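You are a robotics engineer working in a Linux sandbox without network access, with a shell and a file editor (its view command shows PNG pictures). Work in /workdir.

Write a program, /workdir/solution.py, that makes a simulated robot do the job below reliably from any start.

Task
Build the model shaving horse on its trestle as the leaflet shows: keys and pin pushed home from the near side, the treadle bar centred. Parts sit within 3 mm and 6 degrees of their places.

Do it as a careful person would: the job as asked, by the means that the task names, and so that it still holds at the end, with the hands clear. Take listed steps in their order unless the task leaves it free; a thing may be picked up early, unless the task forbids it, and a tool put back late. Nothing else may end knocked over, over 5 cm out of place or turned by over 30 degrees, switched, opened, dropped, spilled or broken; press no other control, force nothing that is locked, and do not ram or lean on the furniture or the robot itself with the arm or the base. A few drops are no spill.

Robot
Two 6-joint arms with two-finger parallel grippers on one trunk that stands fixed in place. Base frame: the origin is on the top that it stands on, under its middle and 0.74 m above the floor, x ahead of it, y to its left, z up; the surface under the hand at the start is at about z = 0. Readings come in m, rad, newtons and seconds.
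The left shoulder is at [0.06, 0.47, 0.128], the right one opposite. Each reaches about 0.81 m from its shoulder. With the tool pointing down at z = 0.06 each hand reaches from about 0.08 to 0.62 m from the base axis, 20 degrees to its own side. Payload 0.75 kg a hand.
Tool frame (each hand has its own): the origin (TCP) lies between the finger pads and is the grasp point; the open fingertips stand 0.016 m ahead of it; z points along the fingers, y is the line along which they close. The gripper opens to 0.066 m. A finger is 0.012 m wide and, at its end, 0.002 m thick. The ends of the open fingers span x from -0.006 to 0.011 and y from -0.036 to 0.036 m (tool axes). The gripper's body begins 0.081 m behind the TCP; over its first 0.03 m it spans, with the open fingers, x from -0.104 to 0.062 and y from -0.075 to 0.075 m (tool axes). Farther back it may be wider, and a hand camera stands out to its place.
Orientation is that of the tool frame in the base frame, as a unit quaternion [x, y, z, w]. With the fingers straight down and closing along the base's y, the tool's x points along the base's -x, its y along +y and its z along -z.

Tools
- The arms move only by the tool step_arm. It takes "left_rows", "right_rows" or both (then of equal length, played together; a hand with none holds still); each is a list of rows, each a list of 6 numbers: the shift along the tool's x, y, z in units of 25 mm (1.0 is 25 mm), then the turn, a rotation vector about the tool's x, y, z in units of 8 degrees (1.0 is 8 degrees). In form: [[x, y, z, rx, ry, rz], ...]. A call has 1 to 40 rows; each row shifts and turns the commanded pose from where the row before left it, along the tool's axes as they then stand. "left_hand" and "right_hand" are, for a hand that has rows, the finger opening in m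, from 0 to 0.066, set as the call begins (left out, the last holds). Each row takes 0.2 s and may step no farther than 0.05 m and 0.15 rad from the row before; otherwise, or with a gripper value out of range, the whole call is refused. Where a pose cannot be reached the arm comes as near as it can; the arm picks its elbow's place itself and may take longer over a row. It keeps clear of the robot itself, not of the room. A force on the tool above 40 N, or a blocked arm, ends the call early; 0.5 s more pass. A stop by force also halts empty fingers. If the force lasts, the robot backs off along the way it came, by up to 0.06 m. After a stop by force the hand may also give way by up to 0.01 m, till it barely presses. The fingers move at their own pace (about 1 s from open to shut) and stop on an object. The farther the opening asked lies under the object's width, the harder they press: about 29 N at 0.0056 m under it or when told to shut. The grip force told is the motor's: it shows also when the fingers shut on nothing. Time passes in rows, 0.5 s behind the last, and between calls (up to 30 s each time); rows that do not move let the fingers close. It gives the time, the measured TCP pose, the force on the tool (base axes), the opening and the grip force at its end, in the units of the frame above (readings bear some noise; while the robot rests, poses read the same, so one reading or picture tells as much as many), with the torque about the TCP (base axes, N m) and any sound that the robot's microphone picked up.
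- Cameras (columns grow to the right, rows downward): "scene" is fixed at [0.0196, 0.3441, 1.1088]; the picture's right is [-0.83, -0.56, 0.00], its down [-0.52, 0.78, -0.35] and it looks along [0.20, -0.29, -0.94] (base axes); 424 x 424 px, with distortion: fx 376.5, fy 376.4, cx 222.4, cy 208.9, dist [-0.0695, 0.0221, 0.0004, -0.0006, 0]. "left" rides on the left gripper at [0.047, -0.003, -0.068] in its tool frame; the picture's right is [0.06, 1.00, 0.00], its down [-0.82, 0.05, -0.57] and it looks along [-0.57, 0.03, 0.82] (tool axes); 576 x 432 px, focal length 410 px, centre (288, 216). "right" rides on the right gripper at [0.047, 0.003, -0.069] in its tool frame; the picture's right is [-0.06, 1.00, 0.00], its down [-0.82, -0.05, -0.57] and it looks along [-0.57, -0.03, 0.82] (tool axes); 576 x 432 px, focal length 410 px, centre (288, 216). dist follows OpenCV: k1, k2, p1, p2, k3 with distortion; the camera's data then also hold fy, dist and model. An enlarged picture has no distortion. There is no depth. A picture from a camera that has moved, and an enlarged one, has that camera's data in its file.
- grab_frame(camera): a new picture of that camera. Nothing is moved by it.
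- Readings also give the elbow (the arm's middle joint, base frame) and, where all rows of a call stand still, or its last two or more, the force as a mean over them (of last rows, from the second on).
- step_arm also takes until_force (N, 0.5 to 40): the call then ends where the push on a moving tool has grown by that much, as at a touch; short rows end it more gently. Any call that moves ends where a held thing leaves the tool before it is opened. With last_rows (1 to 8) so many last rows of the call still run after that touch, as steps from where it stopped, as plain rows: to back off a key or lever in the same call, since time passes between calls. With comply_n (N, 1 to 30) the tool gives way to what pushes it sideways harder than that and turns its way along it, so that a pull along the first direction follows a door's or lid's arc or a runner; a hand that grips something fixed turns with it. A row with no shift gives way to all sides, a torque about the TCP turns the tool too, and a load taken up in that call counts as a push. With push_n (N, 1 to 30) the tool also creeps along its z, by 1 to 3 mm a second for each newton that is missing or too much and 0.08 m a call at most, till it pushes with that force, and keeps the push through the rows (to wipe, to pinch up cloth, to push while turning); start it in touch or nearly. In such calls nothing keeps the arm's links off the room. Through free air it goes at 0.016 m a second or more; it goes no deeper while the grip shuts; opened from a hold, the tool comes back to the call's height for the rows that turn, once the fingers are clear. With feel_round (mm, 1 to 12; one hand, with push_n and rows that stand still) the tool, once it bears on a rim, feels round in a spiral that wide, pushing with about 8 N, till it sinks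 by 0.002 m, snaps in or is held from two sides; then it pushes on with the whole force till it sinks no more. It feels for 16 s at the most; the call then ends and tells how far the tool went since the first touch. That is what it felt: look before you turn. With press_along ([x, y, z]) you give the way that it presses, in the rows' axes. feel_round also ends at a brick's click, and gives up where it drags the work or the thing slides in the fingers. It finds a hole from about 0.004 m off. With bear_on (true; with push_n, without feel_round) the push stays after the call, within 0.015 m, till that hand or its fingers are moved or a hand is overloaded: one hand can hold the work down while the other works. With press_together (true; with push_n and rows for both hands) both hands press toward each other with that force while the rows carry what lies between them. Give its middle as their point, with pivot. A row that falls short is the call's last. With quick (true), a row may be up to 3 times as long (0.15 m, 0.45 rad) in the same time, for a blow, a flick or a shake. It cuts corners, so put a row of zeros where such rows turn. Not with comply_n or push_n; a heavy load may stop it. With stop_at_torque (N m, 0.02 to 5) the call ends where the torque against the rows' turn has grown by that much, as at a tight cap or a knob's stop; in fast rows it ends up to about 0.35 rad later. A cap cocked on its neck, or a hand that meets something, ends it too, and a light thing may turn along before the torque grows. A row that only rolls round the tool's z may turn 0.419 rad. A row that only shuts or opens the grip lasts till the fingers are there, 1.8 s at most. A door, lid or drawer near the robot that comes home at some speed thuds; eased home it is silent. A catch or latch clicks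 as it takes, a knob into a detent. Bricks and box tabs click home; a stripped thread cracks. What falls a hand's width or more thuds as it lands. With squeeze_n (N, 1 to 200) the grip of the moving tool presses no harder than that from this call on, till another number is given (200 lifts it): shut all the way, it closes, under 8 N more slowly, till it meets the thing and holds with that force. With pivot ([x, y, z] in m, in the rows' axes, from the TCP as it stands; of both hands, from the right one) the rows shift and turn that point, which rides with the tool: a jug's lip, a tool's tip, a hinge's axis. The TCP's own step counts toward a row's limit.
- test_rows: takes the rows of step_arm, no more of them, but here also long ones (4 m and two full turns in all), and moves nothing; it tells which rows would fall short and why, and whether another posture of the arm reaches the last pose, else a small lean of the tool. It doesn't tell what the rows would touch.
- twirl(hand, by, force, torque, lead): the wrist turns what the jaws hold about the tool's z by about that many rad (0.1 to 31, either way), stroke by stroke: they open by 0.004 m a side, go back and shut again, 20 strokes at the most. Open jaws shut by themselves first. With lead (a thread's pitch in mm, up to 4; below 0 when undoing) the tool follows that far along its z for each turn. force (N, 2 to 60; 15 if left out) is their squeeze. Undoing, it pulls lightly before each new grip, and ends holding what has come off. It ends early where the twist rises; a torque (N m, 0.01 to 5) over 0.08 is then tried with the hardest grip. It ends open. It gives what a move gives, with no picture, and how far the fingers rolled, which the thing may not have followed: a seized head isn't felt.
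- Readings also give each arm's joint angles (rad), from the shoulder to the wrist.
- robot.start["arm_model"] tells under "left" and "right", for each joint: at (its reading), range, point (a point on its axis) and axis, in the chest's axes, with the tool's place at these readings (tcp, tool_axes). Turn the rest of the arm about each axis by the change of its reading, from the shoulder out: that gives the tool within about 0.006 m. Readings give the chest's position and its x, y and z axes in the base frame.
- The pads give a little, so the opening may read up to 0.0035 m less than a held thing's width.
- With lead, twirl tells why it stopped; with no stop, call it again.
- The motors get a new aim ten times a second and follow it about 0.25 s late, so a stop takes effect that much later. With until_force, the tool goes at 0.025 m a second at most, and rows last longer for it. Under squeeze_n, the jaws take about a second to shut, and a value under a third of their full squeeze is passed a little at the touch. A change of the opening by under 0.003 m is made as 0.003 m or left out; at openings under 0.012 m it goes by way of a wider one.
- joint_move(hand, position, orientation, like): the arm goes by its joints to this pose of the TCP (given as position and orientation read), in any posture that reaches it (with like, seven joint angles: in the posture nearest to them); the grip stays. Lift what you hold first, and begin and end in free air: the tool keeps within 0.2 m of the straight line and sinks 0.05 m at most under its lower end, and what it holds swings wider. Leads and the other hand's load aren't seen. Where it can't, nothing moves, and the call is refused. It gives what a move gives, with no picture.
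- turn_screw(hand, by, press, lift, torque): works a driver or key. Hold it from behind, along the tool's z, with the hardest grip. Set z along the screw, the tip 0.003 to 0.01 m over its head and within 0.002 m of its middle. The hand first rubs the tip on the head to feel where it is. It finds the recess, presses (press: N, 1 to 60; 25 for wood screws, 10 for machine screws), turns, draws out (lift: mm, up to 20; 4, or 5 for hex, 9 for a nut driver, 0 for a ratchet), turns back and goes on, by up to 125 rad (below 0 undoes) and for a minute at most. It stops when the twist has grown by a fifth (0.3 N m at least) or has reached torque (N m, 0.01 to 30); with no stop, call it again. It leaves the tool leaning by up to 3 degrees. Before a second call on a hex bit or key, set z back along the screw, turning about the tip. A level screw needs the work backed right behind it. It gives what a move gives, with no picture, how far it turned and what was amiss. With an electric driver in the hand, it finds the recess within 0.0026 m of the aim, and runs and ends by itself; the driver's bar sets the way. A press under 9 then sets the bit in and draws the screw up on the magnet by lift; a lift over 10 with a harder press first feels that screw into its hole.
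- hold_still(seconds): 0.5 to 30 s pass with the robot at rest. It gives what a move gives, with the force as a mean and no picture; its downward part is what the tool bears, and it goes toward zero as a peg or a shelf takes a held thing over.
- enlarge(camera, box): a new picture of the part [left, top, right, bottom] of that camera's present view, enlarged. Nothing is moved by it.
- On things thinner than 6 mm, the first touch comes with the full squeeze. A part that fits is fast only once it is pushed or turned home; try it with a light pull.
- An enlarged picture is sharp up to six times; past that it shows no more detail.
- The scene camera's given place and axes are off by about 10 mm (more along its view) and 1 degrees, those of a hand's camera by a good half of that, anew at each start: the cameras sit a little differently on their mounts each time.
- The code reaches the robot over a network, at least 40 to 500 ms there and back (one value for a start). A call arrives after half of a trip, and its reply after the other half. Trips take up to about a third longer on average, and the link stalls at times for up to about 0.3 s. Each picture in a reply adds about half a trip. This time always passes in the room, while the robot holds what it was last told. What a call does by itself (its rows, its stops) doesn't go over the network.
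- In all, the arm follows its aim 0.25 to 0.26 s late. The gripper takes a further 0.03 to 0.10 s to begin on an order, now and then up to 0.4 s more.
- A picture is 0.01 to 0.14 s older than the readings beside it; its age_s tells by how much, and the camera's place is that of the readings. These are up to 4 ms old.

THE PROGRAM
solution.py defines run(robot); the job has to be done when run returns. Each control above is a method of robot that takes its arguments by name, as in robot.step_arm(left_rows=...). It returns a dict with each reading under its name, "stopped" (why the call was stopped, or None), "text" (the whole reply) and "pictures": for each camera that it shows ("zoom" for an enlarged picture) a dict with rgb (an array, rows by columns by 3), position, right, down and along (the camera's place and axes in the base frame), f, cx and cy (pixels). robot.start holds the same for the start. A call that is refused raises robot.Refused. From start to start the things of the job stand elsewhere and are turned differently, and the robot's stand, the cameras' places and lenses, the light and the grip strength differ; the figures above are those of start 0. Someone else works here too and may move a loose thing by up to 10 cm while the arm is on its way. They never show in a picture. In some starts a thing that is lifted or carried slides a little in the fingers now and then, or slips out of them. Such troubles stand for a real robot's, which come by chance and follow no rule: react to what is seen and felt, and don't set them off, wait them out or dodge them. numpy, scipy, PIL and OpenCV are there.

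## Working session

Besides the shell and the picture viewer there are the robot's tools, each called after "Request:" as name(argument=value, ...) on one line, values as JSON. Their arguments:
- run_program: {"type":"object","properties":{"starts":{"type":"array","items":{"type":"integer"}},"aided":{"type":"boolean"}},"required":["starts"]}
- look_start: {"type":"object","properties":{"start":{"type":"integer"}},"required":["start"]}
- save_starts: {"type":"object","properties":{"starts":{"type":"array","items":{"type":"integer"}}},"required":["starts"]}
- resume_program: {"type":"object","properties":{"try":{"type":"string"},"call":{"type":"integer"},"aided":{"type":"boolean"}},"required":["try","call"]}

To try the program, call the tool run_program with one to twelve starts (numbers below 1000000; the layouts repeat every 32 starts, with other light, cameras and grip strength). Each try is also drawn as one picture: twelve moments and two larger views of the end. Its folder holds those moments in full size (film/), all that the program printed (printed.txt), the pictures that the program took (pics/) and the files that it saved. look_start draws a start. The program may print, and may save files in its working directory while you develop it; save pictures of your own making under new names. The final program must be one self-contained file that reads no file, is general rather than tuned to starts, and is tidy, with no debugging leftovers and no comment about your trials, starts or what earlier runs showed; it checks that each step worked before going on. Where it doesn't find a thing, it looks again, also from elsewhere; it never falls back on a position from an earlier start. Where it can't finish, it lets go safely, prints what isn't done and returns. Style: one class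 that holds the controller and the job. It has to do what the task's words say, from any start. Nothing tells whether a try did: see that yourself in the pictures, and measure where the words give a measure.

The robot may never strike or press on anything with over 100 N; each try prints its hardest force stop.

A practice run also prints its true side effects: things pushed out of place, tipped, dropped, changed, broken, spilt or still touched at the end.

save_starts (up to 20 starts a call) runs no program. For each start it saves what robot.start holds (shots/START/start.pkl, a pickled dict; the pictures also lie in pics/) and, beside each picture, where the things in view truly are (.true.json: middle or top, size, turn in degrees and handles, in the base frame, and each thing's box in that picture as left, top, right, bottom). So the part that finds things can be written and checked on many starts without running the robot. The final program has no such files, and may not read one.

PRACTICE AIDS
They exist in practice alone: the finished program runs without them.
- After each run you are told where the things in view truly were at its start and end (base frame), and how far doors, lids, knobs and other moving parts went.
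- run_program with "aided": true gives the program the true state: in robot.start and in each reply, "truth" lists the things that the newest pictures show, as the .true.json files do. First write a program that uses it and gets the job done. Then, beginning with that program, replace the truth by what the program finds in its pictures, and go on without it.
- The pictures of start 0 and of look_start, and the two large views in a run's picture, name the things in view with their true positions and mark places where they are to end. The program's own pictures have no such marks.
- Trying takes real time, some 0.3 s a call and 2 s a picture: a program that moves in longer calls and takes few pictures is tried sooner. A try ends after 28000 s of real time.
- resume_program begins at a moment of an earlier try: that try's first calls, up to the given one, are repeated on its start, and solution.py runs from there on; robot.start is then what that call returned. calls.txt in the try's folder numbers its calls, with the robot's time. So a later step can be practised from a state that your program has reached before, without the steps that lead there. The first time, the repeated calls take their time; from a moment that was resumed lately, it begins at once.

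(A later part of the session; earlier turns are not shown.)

```bash
cd /workdir && cat src/a_geometry.py src/b_models.py
```

```text
"""Build the model shaving horse on its trestle.

Every part is found by matching its solid model to the hand cameras' pictures.
A held part and the place it goes to are measured in the same picture, so the
arms' own errors drop out before each fit is made.
"""
import functools
import itertools
from types import SimpleNamespace as Record

import cv2
import numpy as np
from numpy.linalg import inv as inverse
from scipy.linalg import block_diag
from scipy.optimize import least_squares
from scipy.spatial import ConvexHull
from scipy.spatial.distance import cdist
from scipy.spatial.transform import Rotation

MM = 0.001
DEG = np.pi / 180
X, Y, Z = np.eye(3)


# ---------------------------------------------------------------- poses

def pose(position=(0, 0, 0), rotation=np.eye(3)):
    """4 x 4 poses from positions and rotation matrices."""
    result = np.zeros(np.broadcast_shapes(np.shape(position)[:-1], rotation.shape[:-2]) + (4, 4))
    result[..., :3, :3], result[..., :3, 3], result[..., 3, 3] = rotation, position, 1
    return result


def skew(v):
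    return np.array([[0, -v[2], v[1]], [v[2], 0, -v[0]], [-v[1], v[0], 0]])


def turn(vector):
    """The rotation matrix of a rotation vector."""
    return cv2.Rodrigues(np.asarray(vector, float))[0]


def spin(axis, angles):
    """Rotation matrices about one axis."""
    angles, cross = np.asarray(angles)[..., None, None], skew(axis)
    return np.eye(3) + np.sin(angles) * cross + (1 - np.cos(angles)) * (cross @ cross)


def turn_vector(rotation):
    return Rotation.from_matrix(rotation).as_rotvec()


def place(frame, points):
    """Points of a frame in outer axes; a stack of frames gives a stack of point sets."""
    origin = frame[:3, 3] if frame.ndim == 2 else frame[..., None, :3, 3]
    return np.asarray(points, float) @ np.swapaxes(frame[..., :3, :3], -1, -2) + origin


def flat_pose(x, y, yaw, z=0.0):
    return pose((x, y, z), spin(Z, yaw))


def yaw_of(frame):
    return np.arctan2(frame[1, 0], frame[0, 0])


def wrap(angle):
    return (angle + np.pi) % (2 * np.pi) - np.pi


def unit(vectors):
    vectors = np.asarray(vectors, float)
    return vectors / (np.linalg.norm(vectors, axis=-1, keepdims=True) + 1e-12)


def shifted(frame, shift):
    return pose(frame[..., :3, 3] + shift, frame[..., :3, :3])


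def gap_between(a, b):
    """Distance and angle between two poses."""
    twist = twist_between(a, b)
    return np.linalg.norm(twist[..., :3], axis=-1), np.linalg.norm(twist[..., 3:], axis=-1)


def nudged(frame, twist):
    """The pose moved by a shift and a turn about its own origin, both in outer axes."""
    return pose(frame[:3, 3] + twist[:3], turn(twist[3:]) @ frame[:3, :3])


def twist_between(start, end):
    turned = turn_vector(end[..., :3, :3] @ np.swapaxes(start[..., :3, :3], -1, -2))
    return np.concatenate([end[..., :3, 3] - start[..., :3, 3], turned], -1)


def turned(axis, degrees):
    return pose(rotation=spin(axis, np.multiply(degrees, DEG)))


def at(x=0.0, y=0.0, z=0.0):
    """A shift given in mm."""
    return pose(np.array([x, y, z]) * MM)


# ---------------------------------------------------------------- solid models (drawn in mm)

def rectangle(width, depth, x=0.0, y=0.0):
    return np.array([[1, 1], [-1, 1], [-1, -1], [1, -1]]) * [width / 2, depth / 2] + [x, y]


def circle(diameter, x=0.0, y=0.0, corners=16):
    angles = np.arange(corners) * 2 * np.pi / corners
    return np.c_[np.cos(angles), np.sin(angles)] * diameter / 2 + [x, y]


def inset(outline, by):
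    """A convex, anticlockwise outline with all its sides moved inward."""
    along = unit(np.roll(outline, -1, 0) - outline)
    inward = np.c_[-along[:, 1], along[:, 0]]
    before = np.roll(inward, 1, 0)
    return outline + by * (inward + before) / (1 + np.sum(inward * before, 1))[:, None]


def cut_corners(outline, by):
    return np.stack([outline + by * unit(np.roll(outline, way, 0) - outline) for way in (1, -1)], 1).reshape(-1, 2)


def superellipse(width, depth, corners=24):
    rim = circle(2, corners=corners).round(9)
    return np.sign(rim) * np.abs(rim) ** 0.6 * [width / 2, depth / 2]


def loft(sections, stuff=None, axis='z'):
    """A piece through (height, outline) sections; with no stuff it is a hole.

    Along y, outlines are drawn in x and z.
    """
    rings = np.array([np.c_[outline, np.full(len(outline), height)] for height, outline in sections]) * MM
    if axis == 'y':
        rings = rings[:, ::-1][:, :, [0, 2, 1]]
    return Record(rings=rings, stuff=stuff)


def prism(outline, low, high, stuff=None, chamfers=(0, 0), axis='z'):
    """A straight piece with chamfered ends; a hole's chamfers widen it."""
    sections = [(low + chamfers[0], outline), (high - chamfers[1], outline)]
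    side = 1 if stuff else -1
    if chamfers[0]:
        sections.insert(0, (low, inset(outline, side * chamfers[0])))
    if chamfers[1]:
        sections.append((high, inset(outline, side * chamfers[1])))
    return loft(sections, stuff, axis)


def bore(outline, near, far, sink=0.0):
    """A hole along y, countersunk at its near end."""
    return prism(outline, near, far, None, (sink, 0), 'y')


def piece_edges(piece):
    """The edges of a piece, as their two ends and the normals of the two faces beside them."""
    rings = piece.rings
    after = np.roll(rings, -1, 1)
    sides = unit(np.cross(after[1:] - rings[:-1], rings[1:] - after[:-1])) * (1 if piece.stuff else -1)
    caps = [np.broadcast_to(way * unit(np.cross(ring, np.roll(ring, -1, 0)).sum(0)), (1,) + ring.shape)
            for way, ring in ((-1, rings[0]), (1, rings[-1]))]
    faces = np.concatenate([caps[0], sides, caps[1]])
    around = np.stack([rings, after, faces[:-1], faces[1:]], 2)
    lengthwise = np.stack([rings[:-1], rings[1:], sides, np.roll(sides, 1, 1)], 2)
    return np.concatenate([around.reshape(-1, 4, 3), lengthwise.reshape(-1, 4, 3)])


def line_starts(piece):
    """Which of a piece's edges begin a new line; a round outline is one line."""
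    rings, corners = piece.rings.shape[:2]
    return np.r_[np.tile((np.arange(corners) == 0) | (corners < 10), rings), np.ones((rings - 1) * corners)].astype(int)


def bounding_planes(points):
    equations = ConvexHull(points).equations
    return equations[np.unique(equations.round(5), axis=0, return_index=True)[1]]


def solid(*pieces, spacing=0.6 * MM, steps=1):
    """A model made of convex pieces and holes, with samples along its edges and boxes that cover it in steps."""
    edges = np.concatenate([piece_edges(piece) for piece in pieces])
    lines = np.cumsum(np.concatenate([line_starts(piece) for piece in pieces]))
    counts = np.maximum(1, np.linalg.norm(edges[:, 1] - edges[:, 0], axis=1) // spacing).astype(int)
    share = np.concatenate([(np.arange(n) + 0.5) / n for n in counts])[:, None]
    edges = np.repeat(edges, counts, 0)
    cells, signs = [], []
    for piece in pieces:
        spans = [piece.rings] if piece.stuff else [piece.rings[i:i + 2] for i in range(len(piece.rings) - 1)]
        cells += [bounding_planes(span.reshape(-1, 3)) for span in spans]
        signs += [1.0 if piece.stuff else -1.0] * len(spans)
    corners = np.concatenate([piece.rings.reshape(-1, 3) for piece in pieces if piece.stuff])
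    middle = (corners.min(0) + corners.max(0)) / 2
    layers = [piece.rings for piece in pieces if piece.stuff] if steps == 1 else [
        np.linspace(*piece.rings, steps + 1)[k:k + 2] for piece in pieces for k in range(steps)]
    bounds = np.array([[rings.min((0, 1)), rings.max((0, 1))] for rings in layers])
    return Record(pieces=pieces, corners=corners, middle=middle, spacing=spacing, bounds=bounds,
                  stuffs=sorted({piece.stuff for piece in pieces} - {None}),
                  radius=np.linalg.norm(corners - middle, axis=1).max(),
                  points=edges[:, 0] + share * (edges[:, 1] - edges[:, 0]),
                  tangents=unit(edges[:, 1] - edges[:, 0]), normals=edges[:, 2:],
                  sharp=np.sum(edges[:, 2] * edges[:, 3], 1) < np.cos(35 * DEG),
                  rank=np.arange(len(edges)) * 0.6180339887 % 1, lines=np.repeat(lines, counts),
                  planes=np.concatenate(cells), signs=np.array(signs),
                  starts=np.cumsum([0] + [len(cell) for cell in cells[:-1]]))


def thickness(model, frame, eye, points):
    """How much of a model's material lies between the eye and each point."""
    back = inverse(frame)
    eye = place(back, eye)
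    rays = place(back, points) - eye
    lengths = np.linalg.norm(rays, axis=1)
    rays = rays / lengths[:, None]
    near = np.linalg.norm(np.cross(rays, model.middle - eye), axis=1) < model.radius
    result = np.zeros(len(points))
    if near.any():
        slope = (rays[near] @ model.planes[:, :3].T).astype(np.float32)
        slope[slope == 0] = 1e-12
        reach = -(model.planes[:, :3] @ eye + model.planes[:, 3]).astype(np.float32) / slope
        enter = np.maximum.reduceat(np.where(slope < 0, reach, 0), model.starts, 1)
        leave = np.minimum.reduceat(np.where(slope > 0, reach, 9), model.starts, 1)
        chords = np.minimum(leave, lengths[near, None]) - np.maximum(enter, 0)
        result[near] = np.maximum(chords, 0) @ model.signs
    return result


def covering_balls(model):
    """Balls (x, y, z and radius) that together hold a model."""
    balls = []
    for low, high in model.bounds:
        counts = np.ceil((high - low) / np.clip((high - low).min(), 8 * MM, 0.12 * model.radius + 8 * MM) - 0.01)
        cell = (high - low) / counts
        balls += [[*low + (np.array(index) + 0.5) * cell, np.linalg.norm(cell) / 2] for index in np.ndindex(*counts.astype(int))]
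    return np.array(balls)


# ---------------------------------------------------------------- the kit

KEY_HOLE = (8.6, 12)


@functools.lru_cache(16)
def fingers(gap):
    """Both fingers at an opening, in the tool frame, with the middle of their ends on its z."""
    half = gap / MM / 2
    return solid(*[loft([(-45, rectangle(40.6, 19.5, -0.9, side * (half + 12.8))),
                         (16, rectangle(10, 1.4, 0, side * (half + 0.7)))], 'dark') for side in (-1, 1)])


def tenon(low, high, key_height, stuff):
    """A tenon with a bevelled top and the hole for its key."""
    shaft = rectangle(17.9, 14)
    return (loft([(low, shaft), (high - 2, shaft), (high, rectangle(14.2, 12.6))], stuff),
            bore(rectangle(*KEY_HOLE, 0, key_height), -7, 7, 0.9))


def slot(length, x, low, high):
    """A slot for the lever, with ends that are bevelled at the top."""
    return loft([(low, rectangle(length, 14.4, x)), (high - 2, rectangle(length, 14.4, x)), (high, rectangle(length + 4, 14.4, x))])


def kind(name, *pieces, lies=(), same=(), alike=(), mark=None, tip=(0, 0, 0), grips=(), holds=(), floor=0.0, **options):
    """A kind of thing.

    lies: turns that lay it down in the ways it can rest; same: turns that leave it unchanged;
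    alike: turns that nearly do; mark: a point, and an axis to view it along, that tells those apart;
    tip: the point that meets its hole or peg; grips: point, closing axis, width and cost of each place to take it;
    holds and floor: the names of the things that may rest on it, and at what height.
    """
    model = solid(*pieces, **options)
    rests = []
    for lying in lies or [np.eye(4)]:
        corners = place(lying, model.corners)
        rests.append(shifted(lying, -np.r_[place(lying, model.middle)[:2], corners[:, 2].min()]))
    return Record(name=name, model=model, stuff=pieces[0].stuff, rests=rests, same=np.array([np.eye(4), *same]),
                  alike=[np.eye(4), *alike], mark=mark, tip=np.multiply(tip, MM), grips=grips, holds=holds, floor=floor * MM,
                  balls=covering_balls(model) if grips else None)


UPRIGHT, HALF_TURN = np.eye(4), turned(Z, 180)
ROLLS = turned(Y, np.arange(15, 360, 15))
ON_A_SIDE = [turned(Y, 90), turned(X, 90)]
KEY_SLOPE = turned(X, -5)

TRESTLE = kind(
    'trestle', prism(rectangle(409, 129.5), 1, 16.7, 'walnut'),
    *[loft([(16.7, circle(11.6, a * 184.7, b * 44.7)), (85.5, circle(14.2, a * 161.3, b * 17.2))], 'maple')
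      for a in (-1, 1) for b in (-1, 1)],
    prism(rectangle(376, 48.2, -2.6), 85.5, 106.8, 'maple'),
    *[prism(rectangle(length, 14.5, x), 85.5, 106.8) for x, length in ((-155, 18.6), (-95, 18.6), (-27.8, 42))],
    *[prism(circle(7.7, x), 106.8, 128.2, 'walnut', (0, 1.4)) for x in (116, 144)], alike=[HALF_TURN], spacing=1.0 * MM)
LEAFLET = kind('leaflet', loft([(0, rectangle(420, 193)), (265, rectangle(420, 3, 0, 56))], 'paper'),
               spacing=2.0 * MM, steps=8)
BLOCK = kind('slotted block', prism(rectangle(180, 70), 0, 24, 'walnut', (0, 1.5)),
             *[prism(rectangle(length, 15.5, x), 8, 24) for x, length in ((-60, 19.5), (0, 19.5), (60, 27.5))],
             alike=[HALF_TURN], holds=['lever'], floor=8, spacing=1.0 * MM)
PIN_REST = kind('pin rest', *[prism(rectangle(200, 8, 0, y), 0, 12, 'maple') for y in (-16, 16)],
                *[prism(rectangle(8, 24, x), 0, 8, 'maple') for x in (-94, 94)],
                holds=['pin', 'treadle bar', 'key'], floor=11, spacing=1.0 * MM)
RISER = kind(
    'riser', prism(rectangle(17.9, 14.1), 0, 16, 'cherry'), prism(rectangle(29.9, 41.9), 16, 45.6, 'cherry'),
    *tenon(45.6, 90, 71.4, 'cherry'), lies=[UPRIGHT, *ON_A_SIDE], alike=[HALF_TURN], mark=((0, 0, 71.4), Y),
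    grips=[((0, 0, 78), Y, 14, 0), ((0, 0, 78), X, 18, 0), ((0, 0, 35), X, 30, 0.1), ((0, 0, 35), Y, 42, 0.1)])
BRIDGE = kind(
    'bridge', prism(cut_corners(rectangle(220, 43.6), 1.4), 0.5, 19.7, 'maple'),
    *[prism(rectangle(18.5, 14.4, x), 0.5, 19.7) for x in (-85, -25)], slot(31, 35, 0.5, 19.7),
    bore(circle(8.4, 35, 10), -21.8, -7.2, 1.4), bore(circle(8.4, 35, 10), 7.2, 21.8),
    lies=[UPRIGHT, turned(X, 90)], alike=[HALF_TURN], tip=(-55, 0, 0),
    grips=[((-45, 0, 10), Y, 44, 0), ((-20, 0, 10), Y, 44, 0.8), ((0, 0, 10), Y, 44, 1.5)])
LEVER = kind(
    'lever', loft([(0, rectangle(15.5, 14)), (4, rectangle(25.3, 14)), (149, rectangle(25.3, 14))], 'maple'),
    *tenon(149, 195, 176.3, 'maple'), bore(circle(8.4, 0, 128), -7, 7, 1.4), bore(circle(9.3, 0, 25.2), -7, 7, 1.4),
    lies=[UPRIGHT, *ON_A_SIDE], alike=[HALF_TURN], mark=((0, 0, 176.3), Y),
    grips=[((0, 0, 172), Y, 14, 0), ((0, 0, 172), X, 18, 0.2)])
HEAD = kind(
    'head', prism(np.array([(33, 14), (17, 24), (-33, 24), (-33, -24), (17, -24), (33, -14)]), 0, 22, 'walnut', (2, 2)),
    prism(rectangle(18.6, 14.4, -13.2), 0, 22), alike=[HALF_TURN], tip=(-13, 0, 0), grips=[((-4, 0, 11), Y, 48, 0)])
SEAT = kind('seat', prism(superellipse(58, 92), 0, 14, 'cherry', (2, 2)),
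            *[prism(circle(8.4, x), 0, 14) for x in (-14, 14)], same=[HALF_TURN], grips=[((0, 0, 7), X, 58, 0)])
PAD = kind('pad', prism(superellipse(54, 84), 0, 15, 'leather', (3.5, 3.5)),
           same=[HALF_TURN], grips=[((0, 0, 7.5), X, 54, 0)])
KEY = kind('key', loft([(-28, rectangle(7.9, 14.6)), (28, rectangle(7.9, 4.8))], 'walnut', 'y'),
           lies=[KEY_SLOPE, turned(Y, 90)], same=[turned(Y, 180)], alike=[HALF_TURN @ turned(X, 10)],
           mark=((0, 0, 0), X), tip=(0, 28, 0),
           grips=[((0, -22, 0), X, 8, 0), ((0, -14, 0), X, 8, 0.5), ((0, -20, 0), Z, 13, 0.8)])
PIN = kind('pin', prism(circle(14), -36.5, -19.5, 'brass', (1.6, 0), 'y'),
           loft([(-19.5, circle(7.9)), (30.2, circle(7.9)), (36.5, circle(3.4))], 'brass', 'y'),
           same=ROLLS, alike=[HALF_TURN], tip=(0, 36, 0), grips=[((0, -30, 0), X, 14, 0), ((0, -8, 0), X, 8, 0.5)])
BAR = kind('treadle bar', prism(circle(8.9), -60, 60, 'walnut', (1.5, 1.5), 'y'),
           same=[*ROLLS, HALF_TURN, *(HALF_TURN @ ROLLS)], grips=[((0, y, 0), X, 9, 0) for y in (-54, -20, 20, 54)])
KIT = (TRESTLE, LEAFLET, BRIDGE, BLOCK, PIN_REST, LEVER, SEAT, HEAD, PAD, RISER, RISER, BAR, PIN, KEY, KEY, KEY)


def step(kind, on, seat, way, gate, borne, watched, home, rise=0.0, pauses=(), play=(0.4, 0.3, 0.3, 0.4, 0.4, 0.4), pivot=None):
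    """A step of the leaflet: a part goes to its seat on an earlier step's part (0 is the trestle), along a way.

    Depths are distances from the seat. The part meets its hole at the gate, stays up by itself from the depth borne
    on, is looked at where its tip is at the depth watched, is in its place from the depth home on, and may be taken
    anew at the pauses. It enters higher by the rise, and sits with a play, in mm and degrees, about its
    middle or a pivot.
    """
    return Record(kind=kind, on=on, seat=seat, way=way, level=way[2] == 0, gate=gate * MM, borne=borne * MM,
                  watched=watched * MM, home=home * MM, rise=rise * MM, ends=np.multiply([0, *pauses], MM),
                  play=np.multiply(play, np.repeat([MM, DEG], 3)), pivot=pose(kind.model.middle) if pivot is None else pivot)


def key_step(on, height, rise):
    return step(KEY, on, at(0, 1, height) @ KEY_SLOPE, Y, 36, 16, 36, 1.8, rise, play=(0.4, 1.5, 0.5, 1, 2, 1.5))


# Till the first key holds its tail down, the bridge hangs forward and tilts the risers with it.
LEAFLET_STEPS = (
    *[step(RISER, 0, at(x, 0, 90.8), -Z, 16, 8, 25, 2.8, play=(0.7, 0.3, 0.4, 0.4, 1.2, 0.5)) for x in (-155, -95)],
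    step(BRIDGE, 0, at(-70, 0, 136.4), -Z, 44.2, 34, 25, 7, play=(1.2, 0.4, 0.7, 0.6, 1.8, 0.4)),
    key_step(1, 70.3, 5), key_step(2, 70.3, 3.5),
    step(LEVER, 0, at(-34.6, 0, 18.2), -Z, 138, 120, 114, 2.8, play=(1.2, 0.3, 0.7, 0.3, 2.5, 0.6), pivot=at(z=128)),
    step(PIN, 3, at(35, -3.6, 10), Y, 54.7, 30, 55, 2, pauses=(12, 26), play=(0.3, 1, 0.3, 0.5, 0, 0.5)),
    step(BAR, 6, at(0, 0, 25.2), Y, 67, 46, 7, 1.8, pauses=(10, 20, 31, 41), play=(0.3, 1.5, 0.4, 2, 0, 2)),
    step(HEAD, 6, at(13.2, 0, 149), -Z, 46, 36, 30, 2.8, play=(0.4, 0.3, 0.4, 0.7, 1, 1)), key_step(6, 175.3, 3.5),
    step(SEAT, 0, at(130, 0, 106.8), -Z, 21.5, 14, 15, 2.2), step(PAD, 0, at(130, 0, 120.8), -Z, 7.5, 4, 8, 2.2))
```

```bash
cd /workdir && cat src/d_arm.py src/f_class.py
```

```text
# ---------------------------------------------------------------- the arms

HANDS = ('left', 'right')
JOINT_SLOTS = [0, 1, 3, 4, 5, 6]
JOINT_LIMITS = np.array([[-1.08, -1.0, 0.4, -2.6, 0.25, -2.95], [1.315, 1.16, 2.8, 2.6, 2.16, 2.95]])
RUN_UP = np.array([0.006, 0.008, 0.007, 0.008, 0.008, 0.008])
NO_CREEP = np.array([0.45, 0.3, 0.43, 0.4, 0.4, 0.5])
UPPER_ARM, FOREARM, HAND_LENGTH = np.array([0.05955, 0.0, 0.3]), 0.3, 0.19974
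WRIST_TO_TOOL = np.array([[0.0, 0, 1], [0, 1, 0], [-1, 0, 0]])
WIDE_OPEN, FINGER_TIP = 0.066, 0.016
NEAR_RIGHT_CORNER = (-0.04, -0.61)
SURVEY_PLACES = ((0.3, 0.4), (0.53, 0.42), (0.53, 0.14), (0.33, 0.0), (0.14, 0.15), (0.22, 0.27))
# Dip, distance, swing, roll and sideways aim of the views of the trestle that each arm is calibrated with.
TRESTLE_VIEWS = ((80, 0.33, 0, 0, 0.08), (50, 0.38, 30, 40, 0.08), (50, 0.38, -30, -40, 0),
                 (90, 0.3, 0, 70, -0.03), (70, 0.3, 0, -70, 0.05), (35, 0.45, 0, 0, 0))
GLANCES = np.array([*turned(X, [0, 16]), *turned(Y, [-21, 21])])
WINDOW, HOVER, PINCH_GAP, TRACKED = 0.055, 0.0025, 0.0325, 0.25
STANDOFF, HEADROOM, LIFT, RETREAT = 0.014, 0.008 * Z, 0.04 * Z, at(z=-40)

# Balls (x, y, z and radius) that cover the upper arm, the forearm and the hand without its fingers.
UPPER_BALLS = MM * np.array([[0, 0, 120, 32], [0, 0, 180, 32], [0, 0, 240, 35], [5, 0, 295, 42], [60, 0, 300, 48]])
FORE_BALLS = MM * np.array([[x, 0, 0, 32] for x in (70, 110, 150)] + [[x, 0, 0, 45] for x in (200, 250, 300)])
HAND_BALLS = MM * np.array([[0, y, -85, 24] for y in range(-60, 61, 20)] + [
    [-8, 0, -115, 36], [50, 0, -82, 15], [32, 0, -85, 8], [-88, -8, -120, 31], [-88, 8, -120, 31],
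    [-52, 0, -126, 18], [-5, 0, -155, 40]])


def read_tool(reply, hand):
    return pose(reply[f'{hand}_position'], Rotation.from_quat(reply[f'{hand}_orientation']).as_matrix())


def link_frames(chain, joints):
    """Poses of the turret, upper arm, forearm, rolled forearm, wrist and tool."""
    angles = np.moveaxis(joints + chain.offsets, -1, 0)
    links = [pose(rotation=spin(Z, chain.side * angles[0])), pose(rotation=spin(Y, angles[1])),
             pose(UPPER_ARM, spin(Y, angles[2] - np.pi / 2)), pose(rotation=spin(X, chain.side * angles[3])),
             pose(X * FOREARM, spin(Y, angles[4])),
             pose(X * HAND_LENGTH, spin(X, chain.side * angles[5]) @ WRIST_TO_TOOL) @ chain.flange]
    return list(itertools.accumulate(links, np.matmul, initial=chain.base))[1:]


def tool_at(chain, joints):
    return link_frames(chain, joints)[-1]


def tool_rates(chain, joints):
    """The tool's twist for a unit turn of each joint, as columns."""
    return twist_between(tool_at(chain, joints), tool_at(chain, joints + 1e-5 * np.eye(6))).T / 1e-5


def joints_for(chain, tool):
    """The joint angles, elbow up and wrist bent down, for tool poses; NaN where they are too far."""
    tool = inverse(chain.base) @ tool @ inverse(chain.flange)
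    wrist = tool[..., :3, 3] - tool[..., :3, 2] * HAND_LENGTH
    span, upper = np.linalg.norm(wrist, axis=-1), np.linalg.norm(UPPER_ARM)
    span = np.where((span > 0.05) & (span < upper + FOREARM), span, np.nan)
    crank = np.arctan2(UPPER_ARM[0], UPPER_ARM[2])
    heading = np.arctan2(wrist[..., 1], wrist[..., 0])
    lean = (np.arctan2(np.hypot(wrist[..., 0], wrist[..., 1]), wrist[..., 2]) - crank
            - np.arccos((span ** 2 + upper ** 2 - FOREARM ** 2) / (2 * span * upper)))
    bend = np.arccos((span ** 2 - upper ** 2 - FOREARM ** 2) / (2 * upper * FOREARM)) + crank
    rest = spin(Y, np.pi / 2 - lean - bend) @ spin(Z, -heading) @ tool[..., :3, :3] @ WRIST_TO_TOOL.T
    roll, twist = np.arctan2(rest[..., 1, 0], -rest[..., 2, 0]), np.arctan2(rest[..., 0, 1], rest[..., 0, 2])
    nod = np.arccos(np.clip(rest[..., 0, 0], -1, 1))
    angles = [chain.side * heading, lean, bend, chain.side * roll, nod, chain.side * twist]
    return np.stack(angles, -1) - chain.offsets


def joint_room(joints):
    """How far postures are from the nearest joint limit; below zero where they cannot be taken."""
    return np.nan_to_num(np.minimum(joints - JOINT_LIMITS[0], JOINT_LIMITS[1] - joints).min(-1), nan=-1.0)


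def wrist_radius(joints):
    """How far the wrist stands out from the turret's axis."""
    lean, bend = joints[..., 1], joints[..., 2]
    return UPPER_ARM[0] * np.cos(lean) + UPPER_ARM[2] * np.sin(lean) + FOREARM * np.sin(lean + bend)


def hand_axes(heading, pitch=0.0, roll=0.0):
    """Tool axes with the camera looking toward a heading and the fingers leaning that way by pitch."""
    return spin(Z, heading) @ spin(X, roll) @ spin(Y, -pitch) @ np.diag([-1.0, 1, -1])


def finger_balls(gap):
    """Balls that cover both fingers at an opening."""
    rows = ((15, 4, 1, 0), (9, 5, 1.8, 0.3), (2, 5.8, 2.8, 0.7), (-7, 7, 4.2, 1), (-18, 8.5, 6, 1.5),
            (-32, 10, 8.5, 2), (-50, 16, 12, 1), (-66, 10, 13, 1))
    return MM * np.array([[across * half, side * (gap / MM / 2 + radius + toe), z, radius]
                          for z, half, radius, toe in rows for across in (-1, 0, 1) for side in (-1, 1)])


def arm_balls(chain, joints, tool_balls):
    """Centres and radii of the balls on an arm: the upper arm's first, the tool's last."""
    frames = link_frames(chain, joints)
    sets = [(frames[1], UPPER_BALLS), (frames[2], FORE_BALLS), (frames[5], tool_balls)]
    return (np.concatenate([place(frame, balls[:, :3]) for frame, balls in sets], -2),
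            np.concatenate([balls[:, 3] for _, balls in sets]))


def box(low, high, frame=np.eye(4), skin=0.0):
    """An obstacle between two corners of a frame, grown on all sides by a skin."""
    low, high = np.asarray(low, float), np.asarray(high, float)
    return Record(back=inverse(frame @ pose((low + high) / 2)), half=(high - low) / 2, skin=skin)


def box_distances(boxes, points, horizon=0.1):
    """Each point's distance from the nearest box, up to a horizon; below zero inside."""
    flat = points.reshape(-1, 3)
    nearest = np.full(len(flat), horizon)
    for obstacle in boxes if len(flat) else ():
        beyond = np.abs(place(obstacle.back, flat)) - obstacle.half
        farthest = np.maximum(np.maximum(beyond[:, 0], beyond[:, 1]), beyond[:, 2])
        close = np.flatnonzero(farthest - obstacle.skin < nearest)
        outside = np.linalg.norm(np.maximum(beyond[close], 0), axis=1)
        nearest[close] = np.minimum(nearest[close], np.where(outside > 0, outside, farthest[close]) - obstacle.skin)
    return nearest.reshape(points.shape[:-1])


def ball_distances(points, centres, radii):
    """Each point's distance from the nearest ball."""
    batches = np.array_split(points.reshape(-1, 3), points.size // 3000 + 1)
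    return np.concatenate([(cdist(batch, centres) - radii).min(1) for batch in batches]).reshape(points.shape[:-1])


def free_room(chain, postures, tool_balls, boxes, beside=None, padding=0.0):
    """For each posture, the least distance from an arm to boxes, to itself and to balls beside it.

    All but the fingers count as thicker by the padding.
    """
    centres, radii = arm_balls(chain, postures, tool_balls)
    distances = box_distances(boxes, centres)
    if beside:
        distances = np.minimum(distances, ball_distances(centres, *beside) - 0.015)
    distances[..., :len(UPPER_BALLS) + len(FORE_BALLS) + len(HAND_BALLS)] -= padding
    own = np.linalg.norm(centres[..., -len(tool_balls):, None, :] - centres[..., None, :3, :], axis=-1).min(-1) - 0.05
    return np.minimum((distances - radii).min(-1), (own - tool_balls[:, 3]).min(-1))


def line_of(start, end, step):
    """Evenly spaced postures after start, up to end."""
    count = int(np.abs(end - start).max() / step) + 1
    return start + (end - start) * (np.arange(1, count + 1) / count)[:, None]


def find_path(start, goal, is_free, random, rounds=400):
    """Corner postures of a free way between two postures, found by growing a tree from each; or None."""
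    def free_part(a, b):
        line = line_of(a, b, 0.04)
        return line[:np.argmin(np.r_[is_free(line), False])]

    def joined(a, b):
        return is_free(line_of(a, b, 0.04)).all()

    if joined(start, goal):
        return [goal]
    trees = [[[start]], [[goal]]]
    weights = np.array([1, 1, 1, 0.4, 0.5, 0.3])
    for attempt in range(rounds):
        spread = 0.25 + attempt / rounds
        aim = start + (goal - start) * random.uniform(-0.1, 1.1, 6) + random.normal([0, -0.25, -0.1, 0, 0, 0], spread)
        aim = np.clip(aim, *JOINT_LIMITS)
        branches = {}
        for k in (attempt % 2, 1 - attempt % 2):
            branch = min(trees[k], key=lambda way: np.abs((way[-1] - aim) * weights).sum())
            grown = free_part(branch[-1], aim)
            if len(grown) < 2:
                break
            branches[k] = branch + [grown[-1]]
            trees[k] += [branch + [grown[len(grown) // 2]], branches[k]]
            aim = grown[-1]
        if len(branches) == 2 and np.allclose(branches[0][-1], branches[1][-1]):
            corners, path = branches[0] + branches[1][-2::-1], [start]
            while len(corners) > 1:
                far = next((k for k in range(len(corners) - 1, 1, -1) if joined(corners[0], corners[k])), 1)
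                corners = corners[far:]
                path.append(corners[0])
            return path[1:]
    return None


def grip_set(tools, widths, costs):
    """Ways to hold a part: the tool's poses in its frame, the fingers' gaps on it, and how poor each hold is."""
    return Record(tools=np.array(tools), widths=np.array(widths), costs=np.array(costs))


def some_grips(grips, which):
    return grip_set(grips.tools[which], grips.widths[which], grips.costs[which])


@functools.cache
def grips_on(name, askew=False):
    """The grips that lie flat on a part's faces, or else some that are askew and will only do to carry it."""
    kind = next(each for each in KIT if each.name == name)
    boxes, random, grips = [box(*ends) for ends in kind.model.bounds], np.random.default_rng(2), []
    for (point, axis, width, cost), side in itertools.product(kind.grips, (1, -1)):
        angles, backs = np.reshape(np.meshgrid(np.arange(0, 360, 7.5) * DEG, np.array([0, 7, 10.5, 13]) * MM), (2, -1))
        angles, backs = (np.tile(values, 60 if askew else 1) for values in (angles, backs))
        skews, slides = askew * random.normal(0, [[[15 * DEG]], [[0.2 * kind.model.radius]]], (2, len(angles), 3)) * (1 - axis)
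        along = spin(axis, angles) @ np.roll(axis, 1)
        across = np.broadcast_to(side * axis, along.shape)
        axes = Rotation.from_rotvec(skews).as_matrix() @ np.stack([np.cross(across, along), across, along], -1)
        tools = pose(np.multiply(point, MM) + slides - axes[..., 2] * backs[:, None], axes)
        slant = np.linalg.norm(skews, axis=1)
        widths = np.round((width + 10 * np.sin(slant)) / np.cos(slant)) * MM
        toes = place(tools, [[0, 0, FINGER_TIP - 3 * MM]]) + axes[:, None, :, 1] * (0.49 * width * MM / np.cos(slant))[:, None, None] * [[-1], [1]]
        keep = (box_distances(boxes, toes) < 0).all(1) & (widths < WIDE_OPEN - 4 * MM) & (slant < 35 * DEG)
        for each in np.unique(widths[keep]):
            balls, chosen = np.r_[HAND_BALLS + [0, 0, 0, 8 * MM], finger_balls(each + 2 * MM)], keep & (widths == each)
            keep[chosen] = np.all(box_distances(boxes, place(tools[chosen], balls[:, :3])) > balls[:, 3], 1)
        costs = cost + 0.7 * (backs / 0.013) ** 3 + 4 * slant + 20 * np.linalg.norm(slides, axis=1)
        grips.append((tools[keep], widths[keep], costs[keep]))
    return grip_set(*map(np.concatenate, zip(*grips)))


def opening_for(width):
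    return min(width + 12 * MM, WIDE_OPEN)


# ---------------------------------------------------------------- the controller and the job

class HorseBuilder:
    """Drives both arms, keeps track of where everything is, and builds the model."""

    def __init__(self, robot):
        self.robot = robot
        self.random = np.random.default_rng(0)
        self.arms = [self.new_arm(name, side) for name, side in zip(HANDS, (-1, 1))]
        self.things = [Record(kind=each, frame=None, state='loose', failures=0, pinches=0) for each in KIT]
        self.trestle = self.things[0]
        self.trestle.state = 'built'
        self.parts = [self.trestle] + [None] * len(LEAFLET_STEPS)
        self.walls = np.array([0.62, 0.555])
        self.unexplored = [box((0.2, -2, 0), (2, 2, 0.2)), box((-1, -0.33, 0), (2, 0.33, 0.2)),
                           box((0.49, -2, 0), (2, 0.2, 0.27))]
        self.take_readings(robot.start, True)

    @property
    def built(self):
        return [part for part in self.parts if part and part.state == 'built']

    # ------------------------------------------------------------ moving

    def new_arm(self, name, side):
        drawn = Record(side=side, base=pose((0.06, -side * 0.47, 0.128)), offsets=np.zeros(6), flange=np.eye(4))
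        arm = Record(name=name, side=side, drawn=drawn, chain=changed(drawn, flange=at(x=3.3)), fix=np.eye(4),
                     doubt=1.0, load=None, way=np.ones(6), slack=np.zeros((2, 6)), troubles=[])
        arm.mount = inverse(read_tool(self.robot.start, name) @ arm.chain.flange) @ make_view(
            self.robot.start['pictures'][name]).frame
        return arm

    def take_readings(self, reply, reset):
        for arm in self.arms:
            tool, joints = read_tool(reply, arm.name), np.array(reply[f'{arm.name}_joint angles'])[JOINT_SLOTS]
            rates, miss = tool_rates(arm.drawn, joints)[:3], tool[:3, 3] - tool_at(arm.drawn, joints)[:3, 3]
            arm.joints = joints + rates.T @ np.linalg.solve(rates @ rates.T + 0.04 * np.eye(3), miss)
            arm.gap, arm.reading = reply[f'{arm.name}_finger_gap'], list(reply[f'{arm.name}_joint angles'])
            if reset:
                arm.command, arm.aim = tool, arm.joints

    @staticmethod
    def tool(arm):
        """Where an arm's tool truly is, as far as is known."""
        return arm.fix @ tool_at(arm.chain, arm.joints)

    @staticmethod
    def posture(arm, tool):
        return joints_for(arm.chain, inverse(arm.fix) @ tool)

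    def other(self, arm):
        return self.arms[arm is self.arms[0]]

    @staticmethod
    def lag(arm, joints, resting=False):
        """By how much friction and weight leave each joint off its command: the way that it last moved, or so that it stays."""
        reach = np.linalg.norm(place(inverse(arm.drawn.base) @ tool_at(arm.drawn, joints), -0.08 * Z)[:2])
        back, forth = arm.slack + [[0.003, 0.012 + 0.06 * reach, 0.015, 0.003, 0.003, 0.003],
                                   [-0.003, 0.002, -0.004, -0.003, -0.003, -0.003]]
        return forth + (back - forth) * (NO_CREEP if resting else arm.way < 0)

    @staticmethod
    def learn_lag(arm, start):
        """Take what an arm in free air lacks of its aim, coming from a posture, as a lesson about its joints' friction."""
        miss = np.clip(arm.joints - arm.aim, -0.02, 0.02)
        telling = ((arm.joints - start) * arm.way > 0.0015) | (miss * arm.way < 0)
        miss *= np.clip(np.abs(miss) / 0.006, 0.5, 0.9) * telling
        arm.slack = np.clip(arm.slack + miss * [arm.way < 0, arm.way > 0], -0.03, 0.03)
        arm.aim = arm.aim + miss

    def rows_to(self, arm, joints, resting=False):
        """The rows that take an arm's command to where it brings the joints to a posture."""
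        twist, rows = twist_between(arm.command, tool_at(arm.drawn, joints - self.lag(arm, joints, resting))), []
        count = int(max(np.linalg.norm(twist[:3]) / 0.049, np.linalg.norm(twist[3:]) / 0.147)) + 1
        for _ in range(count):
            back = arm.command[:3, :3].T
            rows.append(np.r_[back @ twist[:3] / 0.025, back @ twist[3:] / (8 * DEG)] / count)
            arm.command = nudged(arm.command, twist / count)
        return rows

    def follow(self, arm, postures, opening=None, rest=3, **options):
        """Lead an arm through postures, one to a row, and ease off so that it does not creep on; tells whether nothing stopped it."""
        rows = []
        for joints in postures:
            change = joints - arm.aim
            arm.way, arm.aim = np.where(np.abs(change) > 1e-4, np.sign(change), arm.way), joints
            rows += self.rows_to(arm, joints)
        rows += [np.zeros(6)] * rest + self.rows_to(arm, arm.aim, True)
        if opening is not None:
            options[f'{arm.name}_hand'] = float(np.clip(opening, 0, WIDE_OPEN))
        for batch in np.array_split(rows, (len(rows) + 39) // 40):
            reply = self.robot.step_arm(**{f'{arm.name}_rows': batch.tolist()}, **options)
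            self.take_readings(reply, bool(reply['stopped']))
            if reply['stopped'] or 'out of reach' in reply['text']:
                arm.troubles.append(arm.joints)
                if not reply['stopped']:
                    self.renew_command(arm)
                return False
        return True

    def glide(self, arm, tool, pace=0.008):
        """Move a tool straight to a pose, by what it lacks of it; tells whether nothing stopped it."""
        start = self.tool(arm)
        twist = twist_between(start, tool)
        count = int(max(np.linalg.norm(twist[:3]) / pace, np.linalg.norm(twist[3:]) / 0.04)) + 1
        changes = self.posture(arm, np.array([nudged(start, twist * (k + 1) / count) for k in range(count)])) - arm.joints
        if not np.abs(changes).max() < 1.5:
            return False
        changes[:, (np.abs(changes).max(0) < 0.0015) & (changes[-1] * arm.way < 0)] = 0
        return self.follow(arm, arm.joints + np.clip(arm.aim - arm.joints, -0.004, 0.004) + changes)

    def approach(self, arm, tool, way, free=True):
        """Back off a little and come to a pose along a way, so that the joints' friction acts the same each time."""
        goal = self.posture(arm, tool)
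        run = goal - self.posture(arm, shifted(tool, -5 * MM * way))
        if not np.abs(np.r_[run, goal - arm.joints]).max() < 0.5:
            return False
        run = np.sign(np.where(np.abs(run) > 0.001, run, arm.way)) * np.maximum(np.abs(run), RUN_UP)
        for postures in (line_of(arm.joints, goal - run, 0.02), goal - run * np.linspace(0.75, 0, 4)[:, None]):
            start = arm.joints
            if not self.follow(arm, postures):
                return False
            if free:
                self.learn_lag(arm, start)
        return True

    def settle(self, arm, tool, way, within=1.2 * MM, tries=4):
        """Come to a pose in free air along a way, and again if the joints' friction leaves too much over."""
        for _ in range(tries):
            if not self.approach(arm, tool, way):
                return False
            if gap_between(self.tool(arm), tool)[0] < within:
                break
        return True

    def wiggle(self, arm, tool, way, radius):
        """Press toward a pose while circling about it, so that a part finds its way past a rim."""
        shares = np.linspace(0, 1, 25)
        offsets = spin(way, 6 * np.pi * shares) @ unit(np.cross(way, X + Y + Z)) * radius * np.sin(np.pi * shares)[:, None]
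        postures = self.posture(arm, shifted(tool, offsets))
        return np.abs(postures - arm.joints).max() < 0.5 and self.follow(arm, postures)

    def relax(self, arm):
        """Stop pressing on whatever holds an arm up."""
        arm.aim = arm.joints
        self.follow(arm, [], rest=0)

    def set_fingers(self, arm, opening):
        self.follow(arm, [], opening, 6)

    def squeeze(self, arm):
        """Shut the fingers, gently till they touch and then firmly; tells whether nothing stopped them."""
        self.relax(arm)
        free = self.follow(arm, [], 0.0, 8, squeeze_n=7)
        return self.follow(arm, [], 0.0 if free else None, 2, squeeze_n=200) and free

    def renew_command(self, arm):
        """Command an arm to where it is, so that its command, which drifts with each row, is known again."""
        arm.aim, command = arm.joints, tool_at(arm.drawn, arm.joints - self.lag(arm, arm.joints, True))
        try:
            reply = self.robot.joint_move(hand=arm.name, position=command[:3, 3].tolist(), like=arm.reading,
                                          orientation=Rotation.from_matrix(command[:3, :3]).as_quat().tolist())
        except self.robot.Refused:
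            return
        arm.command = command
        self.take_readings(reply, bool(reply['stopped']))

    def standing(self, without=()):
        """The things whose places are known and that are not in a hand."""
        return [thing for thing in self.things
                if thing.frame is not None and thing.state != 'held' and not any(thing is t for t in without)]

    def fixtures(self):
        """Boxes for what stands fast on the table: the walls, the camera's mast, a carton and the arms' bases."""
        front, left = self.walls
        boxes = [box((front, -2, 0), (2, 2, 2)), box((-2, left, 0), (2, 2, 2)),
                 box((-0.02, -0.02, 0), (0.02, 0.02, 1)), box((-0.05, -0.05, 0), (0.05, 0.05, 0.07)),
                 box((0.35, -2, 0), (2, -0.62, 0.3)), box((-1, -2, 0), (2, -0.6, 0.06))]
        for base in (arm.drawn.base for arm in self.arms):
            boxes += [box(-0.108 * Z, -0.108 * Z, base, 0.119), box(-0.1 * Z, -0.013 * Z, base, 0.065),
                      box((-0.2, -0.06, -0.128), (0, 0.06, -0.045), base)]
        return boxes

    def obstacles(self, without=(), snug=False):
        """Boxes for the table, the fixtures and the things that stand about; snug has the built ones on their seats."""
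        boxes = [box((-2, -2, -1), (2, 2, -1.5 * MM)), *self.fixtures(), *self.unexplored]
        for thing in self.standing(without):
            seated = snug and thing.state == 'built' and thing is not self.trestle
            frame = self.homes(thing.stroke.step)[thing.stroke.home] if seated else thing.frame
            boxes += [box(*ends, frame) for ends in thing.kind.model.bounds]
        return boxes

    @staticmethod
    def tool_balls(arm):
        """Balls that cover a hand and what it holds, in the tool's frame."""
        balls = [HAND_BALLS, finger_balls(arm.gap)]
        if arm.load:
            balls.append(np.c_[place(arm.grip, arm.load.kind.balls[:, :3]), arm.load.kind.balls[:, 3]])
        return np.concatenate(balls)

    def balls(self, arm, joints=None):
        return arm_balls(arm.chain, arm.joints if joints is None else joints, self.tool_balls(arm))

    def travel(self, arm, goal, opening=None):
        """Take an arm to a posture through free air; tells whether it got there."""
        boxes, balls, beside = self.obstacles(), self.tool_balls(arm), self.balls(self.other(arm))
        if opening is not None:
            balls = np.r_[balls, finger_balls(opening)]
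        ends = np.array([arm.joints, goal])
        if joint_room(goal) < -0.01:
            return False
        if opening is None and np.abs(goal - arm.joints).max() < 0.04:
            return True
        rooms = free_room(arm.chain, ends, balls, boxes, beside)

        def is_free(postures):
            nearness = np.abs(postures[:, None] - ends).max(-1)
            wanted = np.minimum(0.025, (rooms - 0.003 + 0.06 * nearness).min(1))
            return (free_room(arm.chain, postures, balls, boxes, beside) > wanted) & (wrist_radius(postures) > 0.1)

        path = find_path(arm.joints, goal, is_free, self.random)
        if path is None:
            return False
        arm.slack, arm.fix, arm.doubt = arm.slack / 2, np.eye(4), 1.0
        self.renew_command(arm)
        if not self.follow(arm, np.concatenate([line_of(a, b, 0.08) for a, b in zip([arm.joints] + path, path)]), opening):
            return False
        self.learn_lag(arm, ([ends[0]] + path)[-2])
        return True

    def park(self, arm):
        return self.travel(arm, joints_for(arm.chain, pose((0.33, -arm.side * 0.38, 0.33), hand_axes(arm.side * 20 * DEG, 25 * DEG))))

    # ------------------------------------------------------------ looking

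    def look(self, arm, point=None, radius=None):
        """A view from an arm's camera, enlarged to a ball round a point if one is given."""
        camera = self.tool(arm) @ arm.mount
        if point is None:
            picture = self.robot.grab_frame(camera=arm.name)['pictures'][arm.name]
        else:
            whole = Record(frame=camera, **lens_of(self.robot.start['pictures'][arm.name]))
            pixel, depth = project(whole, point)
            half = np.clip(radius / depth * whole.focal / whole.size[1], 1 / 12, 0.5) * whole.size
            pixel = np.clip(pixel, half, whole.size - half)
            picture = self.robot.enlarge(camera=arm.name, box=[int(v) for v in (*(pixel - half), *(pixel + half))])
            picture = picture['pictures']['zoom']
        return self.placed(changed(make_view(picture), arm=arm, arms=[changed(each) for each in self.arms]))

    def placed(self, view):
        """A view with its camera and both hands where the arms' models put them when it was taken."""
        then = [changed(each, chain=arm.chain) for each, arm in zip(view.arms, self.arms)]
        own, other = then if view.arm is self.arms[0] else then[::-1]
        return changed(view, frame=self.tool(own) @ view.arm.mount, tool=self.tool(own), joints=own.joints, fix=own.fix, doubt=own.doubt,
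                       blockers=[(fingers(each.gap), self.tool(each)) for each in then],
                       balls=arm_balls(other.chain, other.joints, HAND_BALLS))

    def viewpoints(self, arm, point, grid, beside, glances=np.eye(4)):
        """Which of the rows of heading, dip, distance and roll let an arm's camera face a point, but for some glances.

        Gives their numbers, the camera's poses and the postures.
        """
        axes = spin(Z, grid[:, 0]) @ spin(Y, grid[:, 1]) @ spin(X, grid[:, 3])
        cameras = pose(point - axes[:, :, 0] * grid[:, 2:3], axes @ np.c_[Y, Z, X] @ spin(X, -5 * DEG))[:, None] @ glances
        postures = joints_for(arm.chain, cameras @ inverse(arm.mount))
        keep = (joint_room(postures) > 0.03) & (wrist_radius(postures) > 0.11)
        balls = np.r_[self.tool_balls(arm), finger_balls(WIDE_OPEN)]
        keep[keep] = free_room(arm.chain, postures[keep], balls, self.obstacles(), beside) > 0.025
        return np.nonzero(keep)[0], cameras[keep], postures[keep]

    def watch(self, arm, point, dip, distance, swings=(0.0,), roll=0.0, subject=None):
        """Point an arm's camera at a point, as nearly in one of the wished ways as there is room for.

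        Swings are headings, counted from the arm's own toward the point. Only the subject may stand in the way.
        """
        offsets = np.array(list(itertools.product(np.arange(-60, 61, 20) * DEG, np.arange(-30, 31, 10) * DEG,
                                                  distance * np.array([0, -0.15, 0.15, 0.35]), np.arange(-150, 181, 30) * DEG)))
        grid = np.concatenate([offsets + [self.heading(arm, point) + swing, dip, distance, roll] for swing in swings])
        numbers, cameras, postures = self.viewpoints(arm, point, grid, self.balls(self.other(arm)))
        costs = np.abs(offsets[numbers % len(offsets)]) @ [0.4, 1, 1 / distance, 0.12]
        for model, frame in self.solids([subject]) if subject else ():
            costs += thickness(model, frame, point, cameras[:, :3, 3]) > 0
        return any(self.travel(arm, postures[k], WIDE_OPEN) for k in np.argsort(costs)[:3])

    @staticmethod
    def heading(arm, point):
        return np.arctan2(*(point - arm.drawn.base[:3, 3])[1::-1])
```

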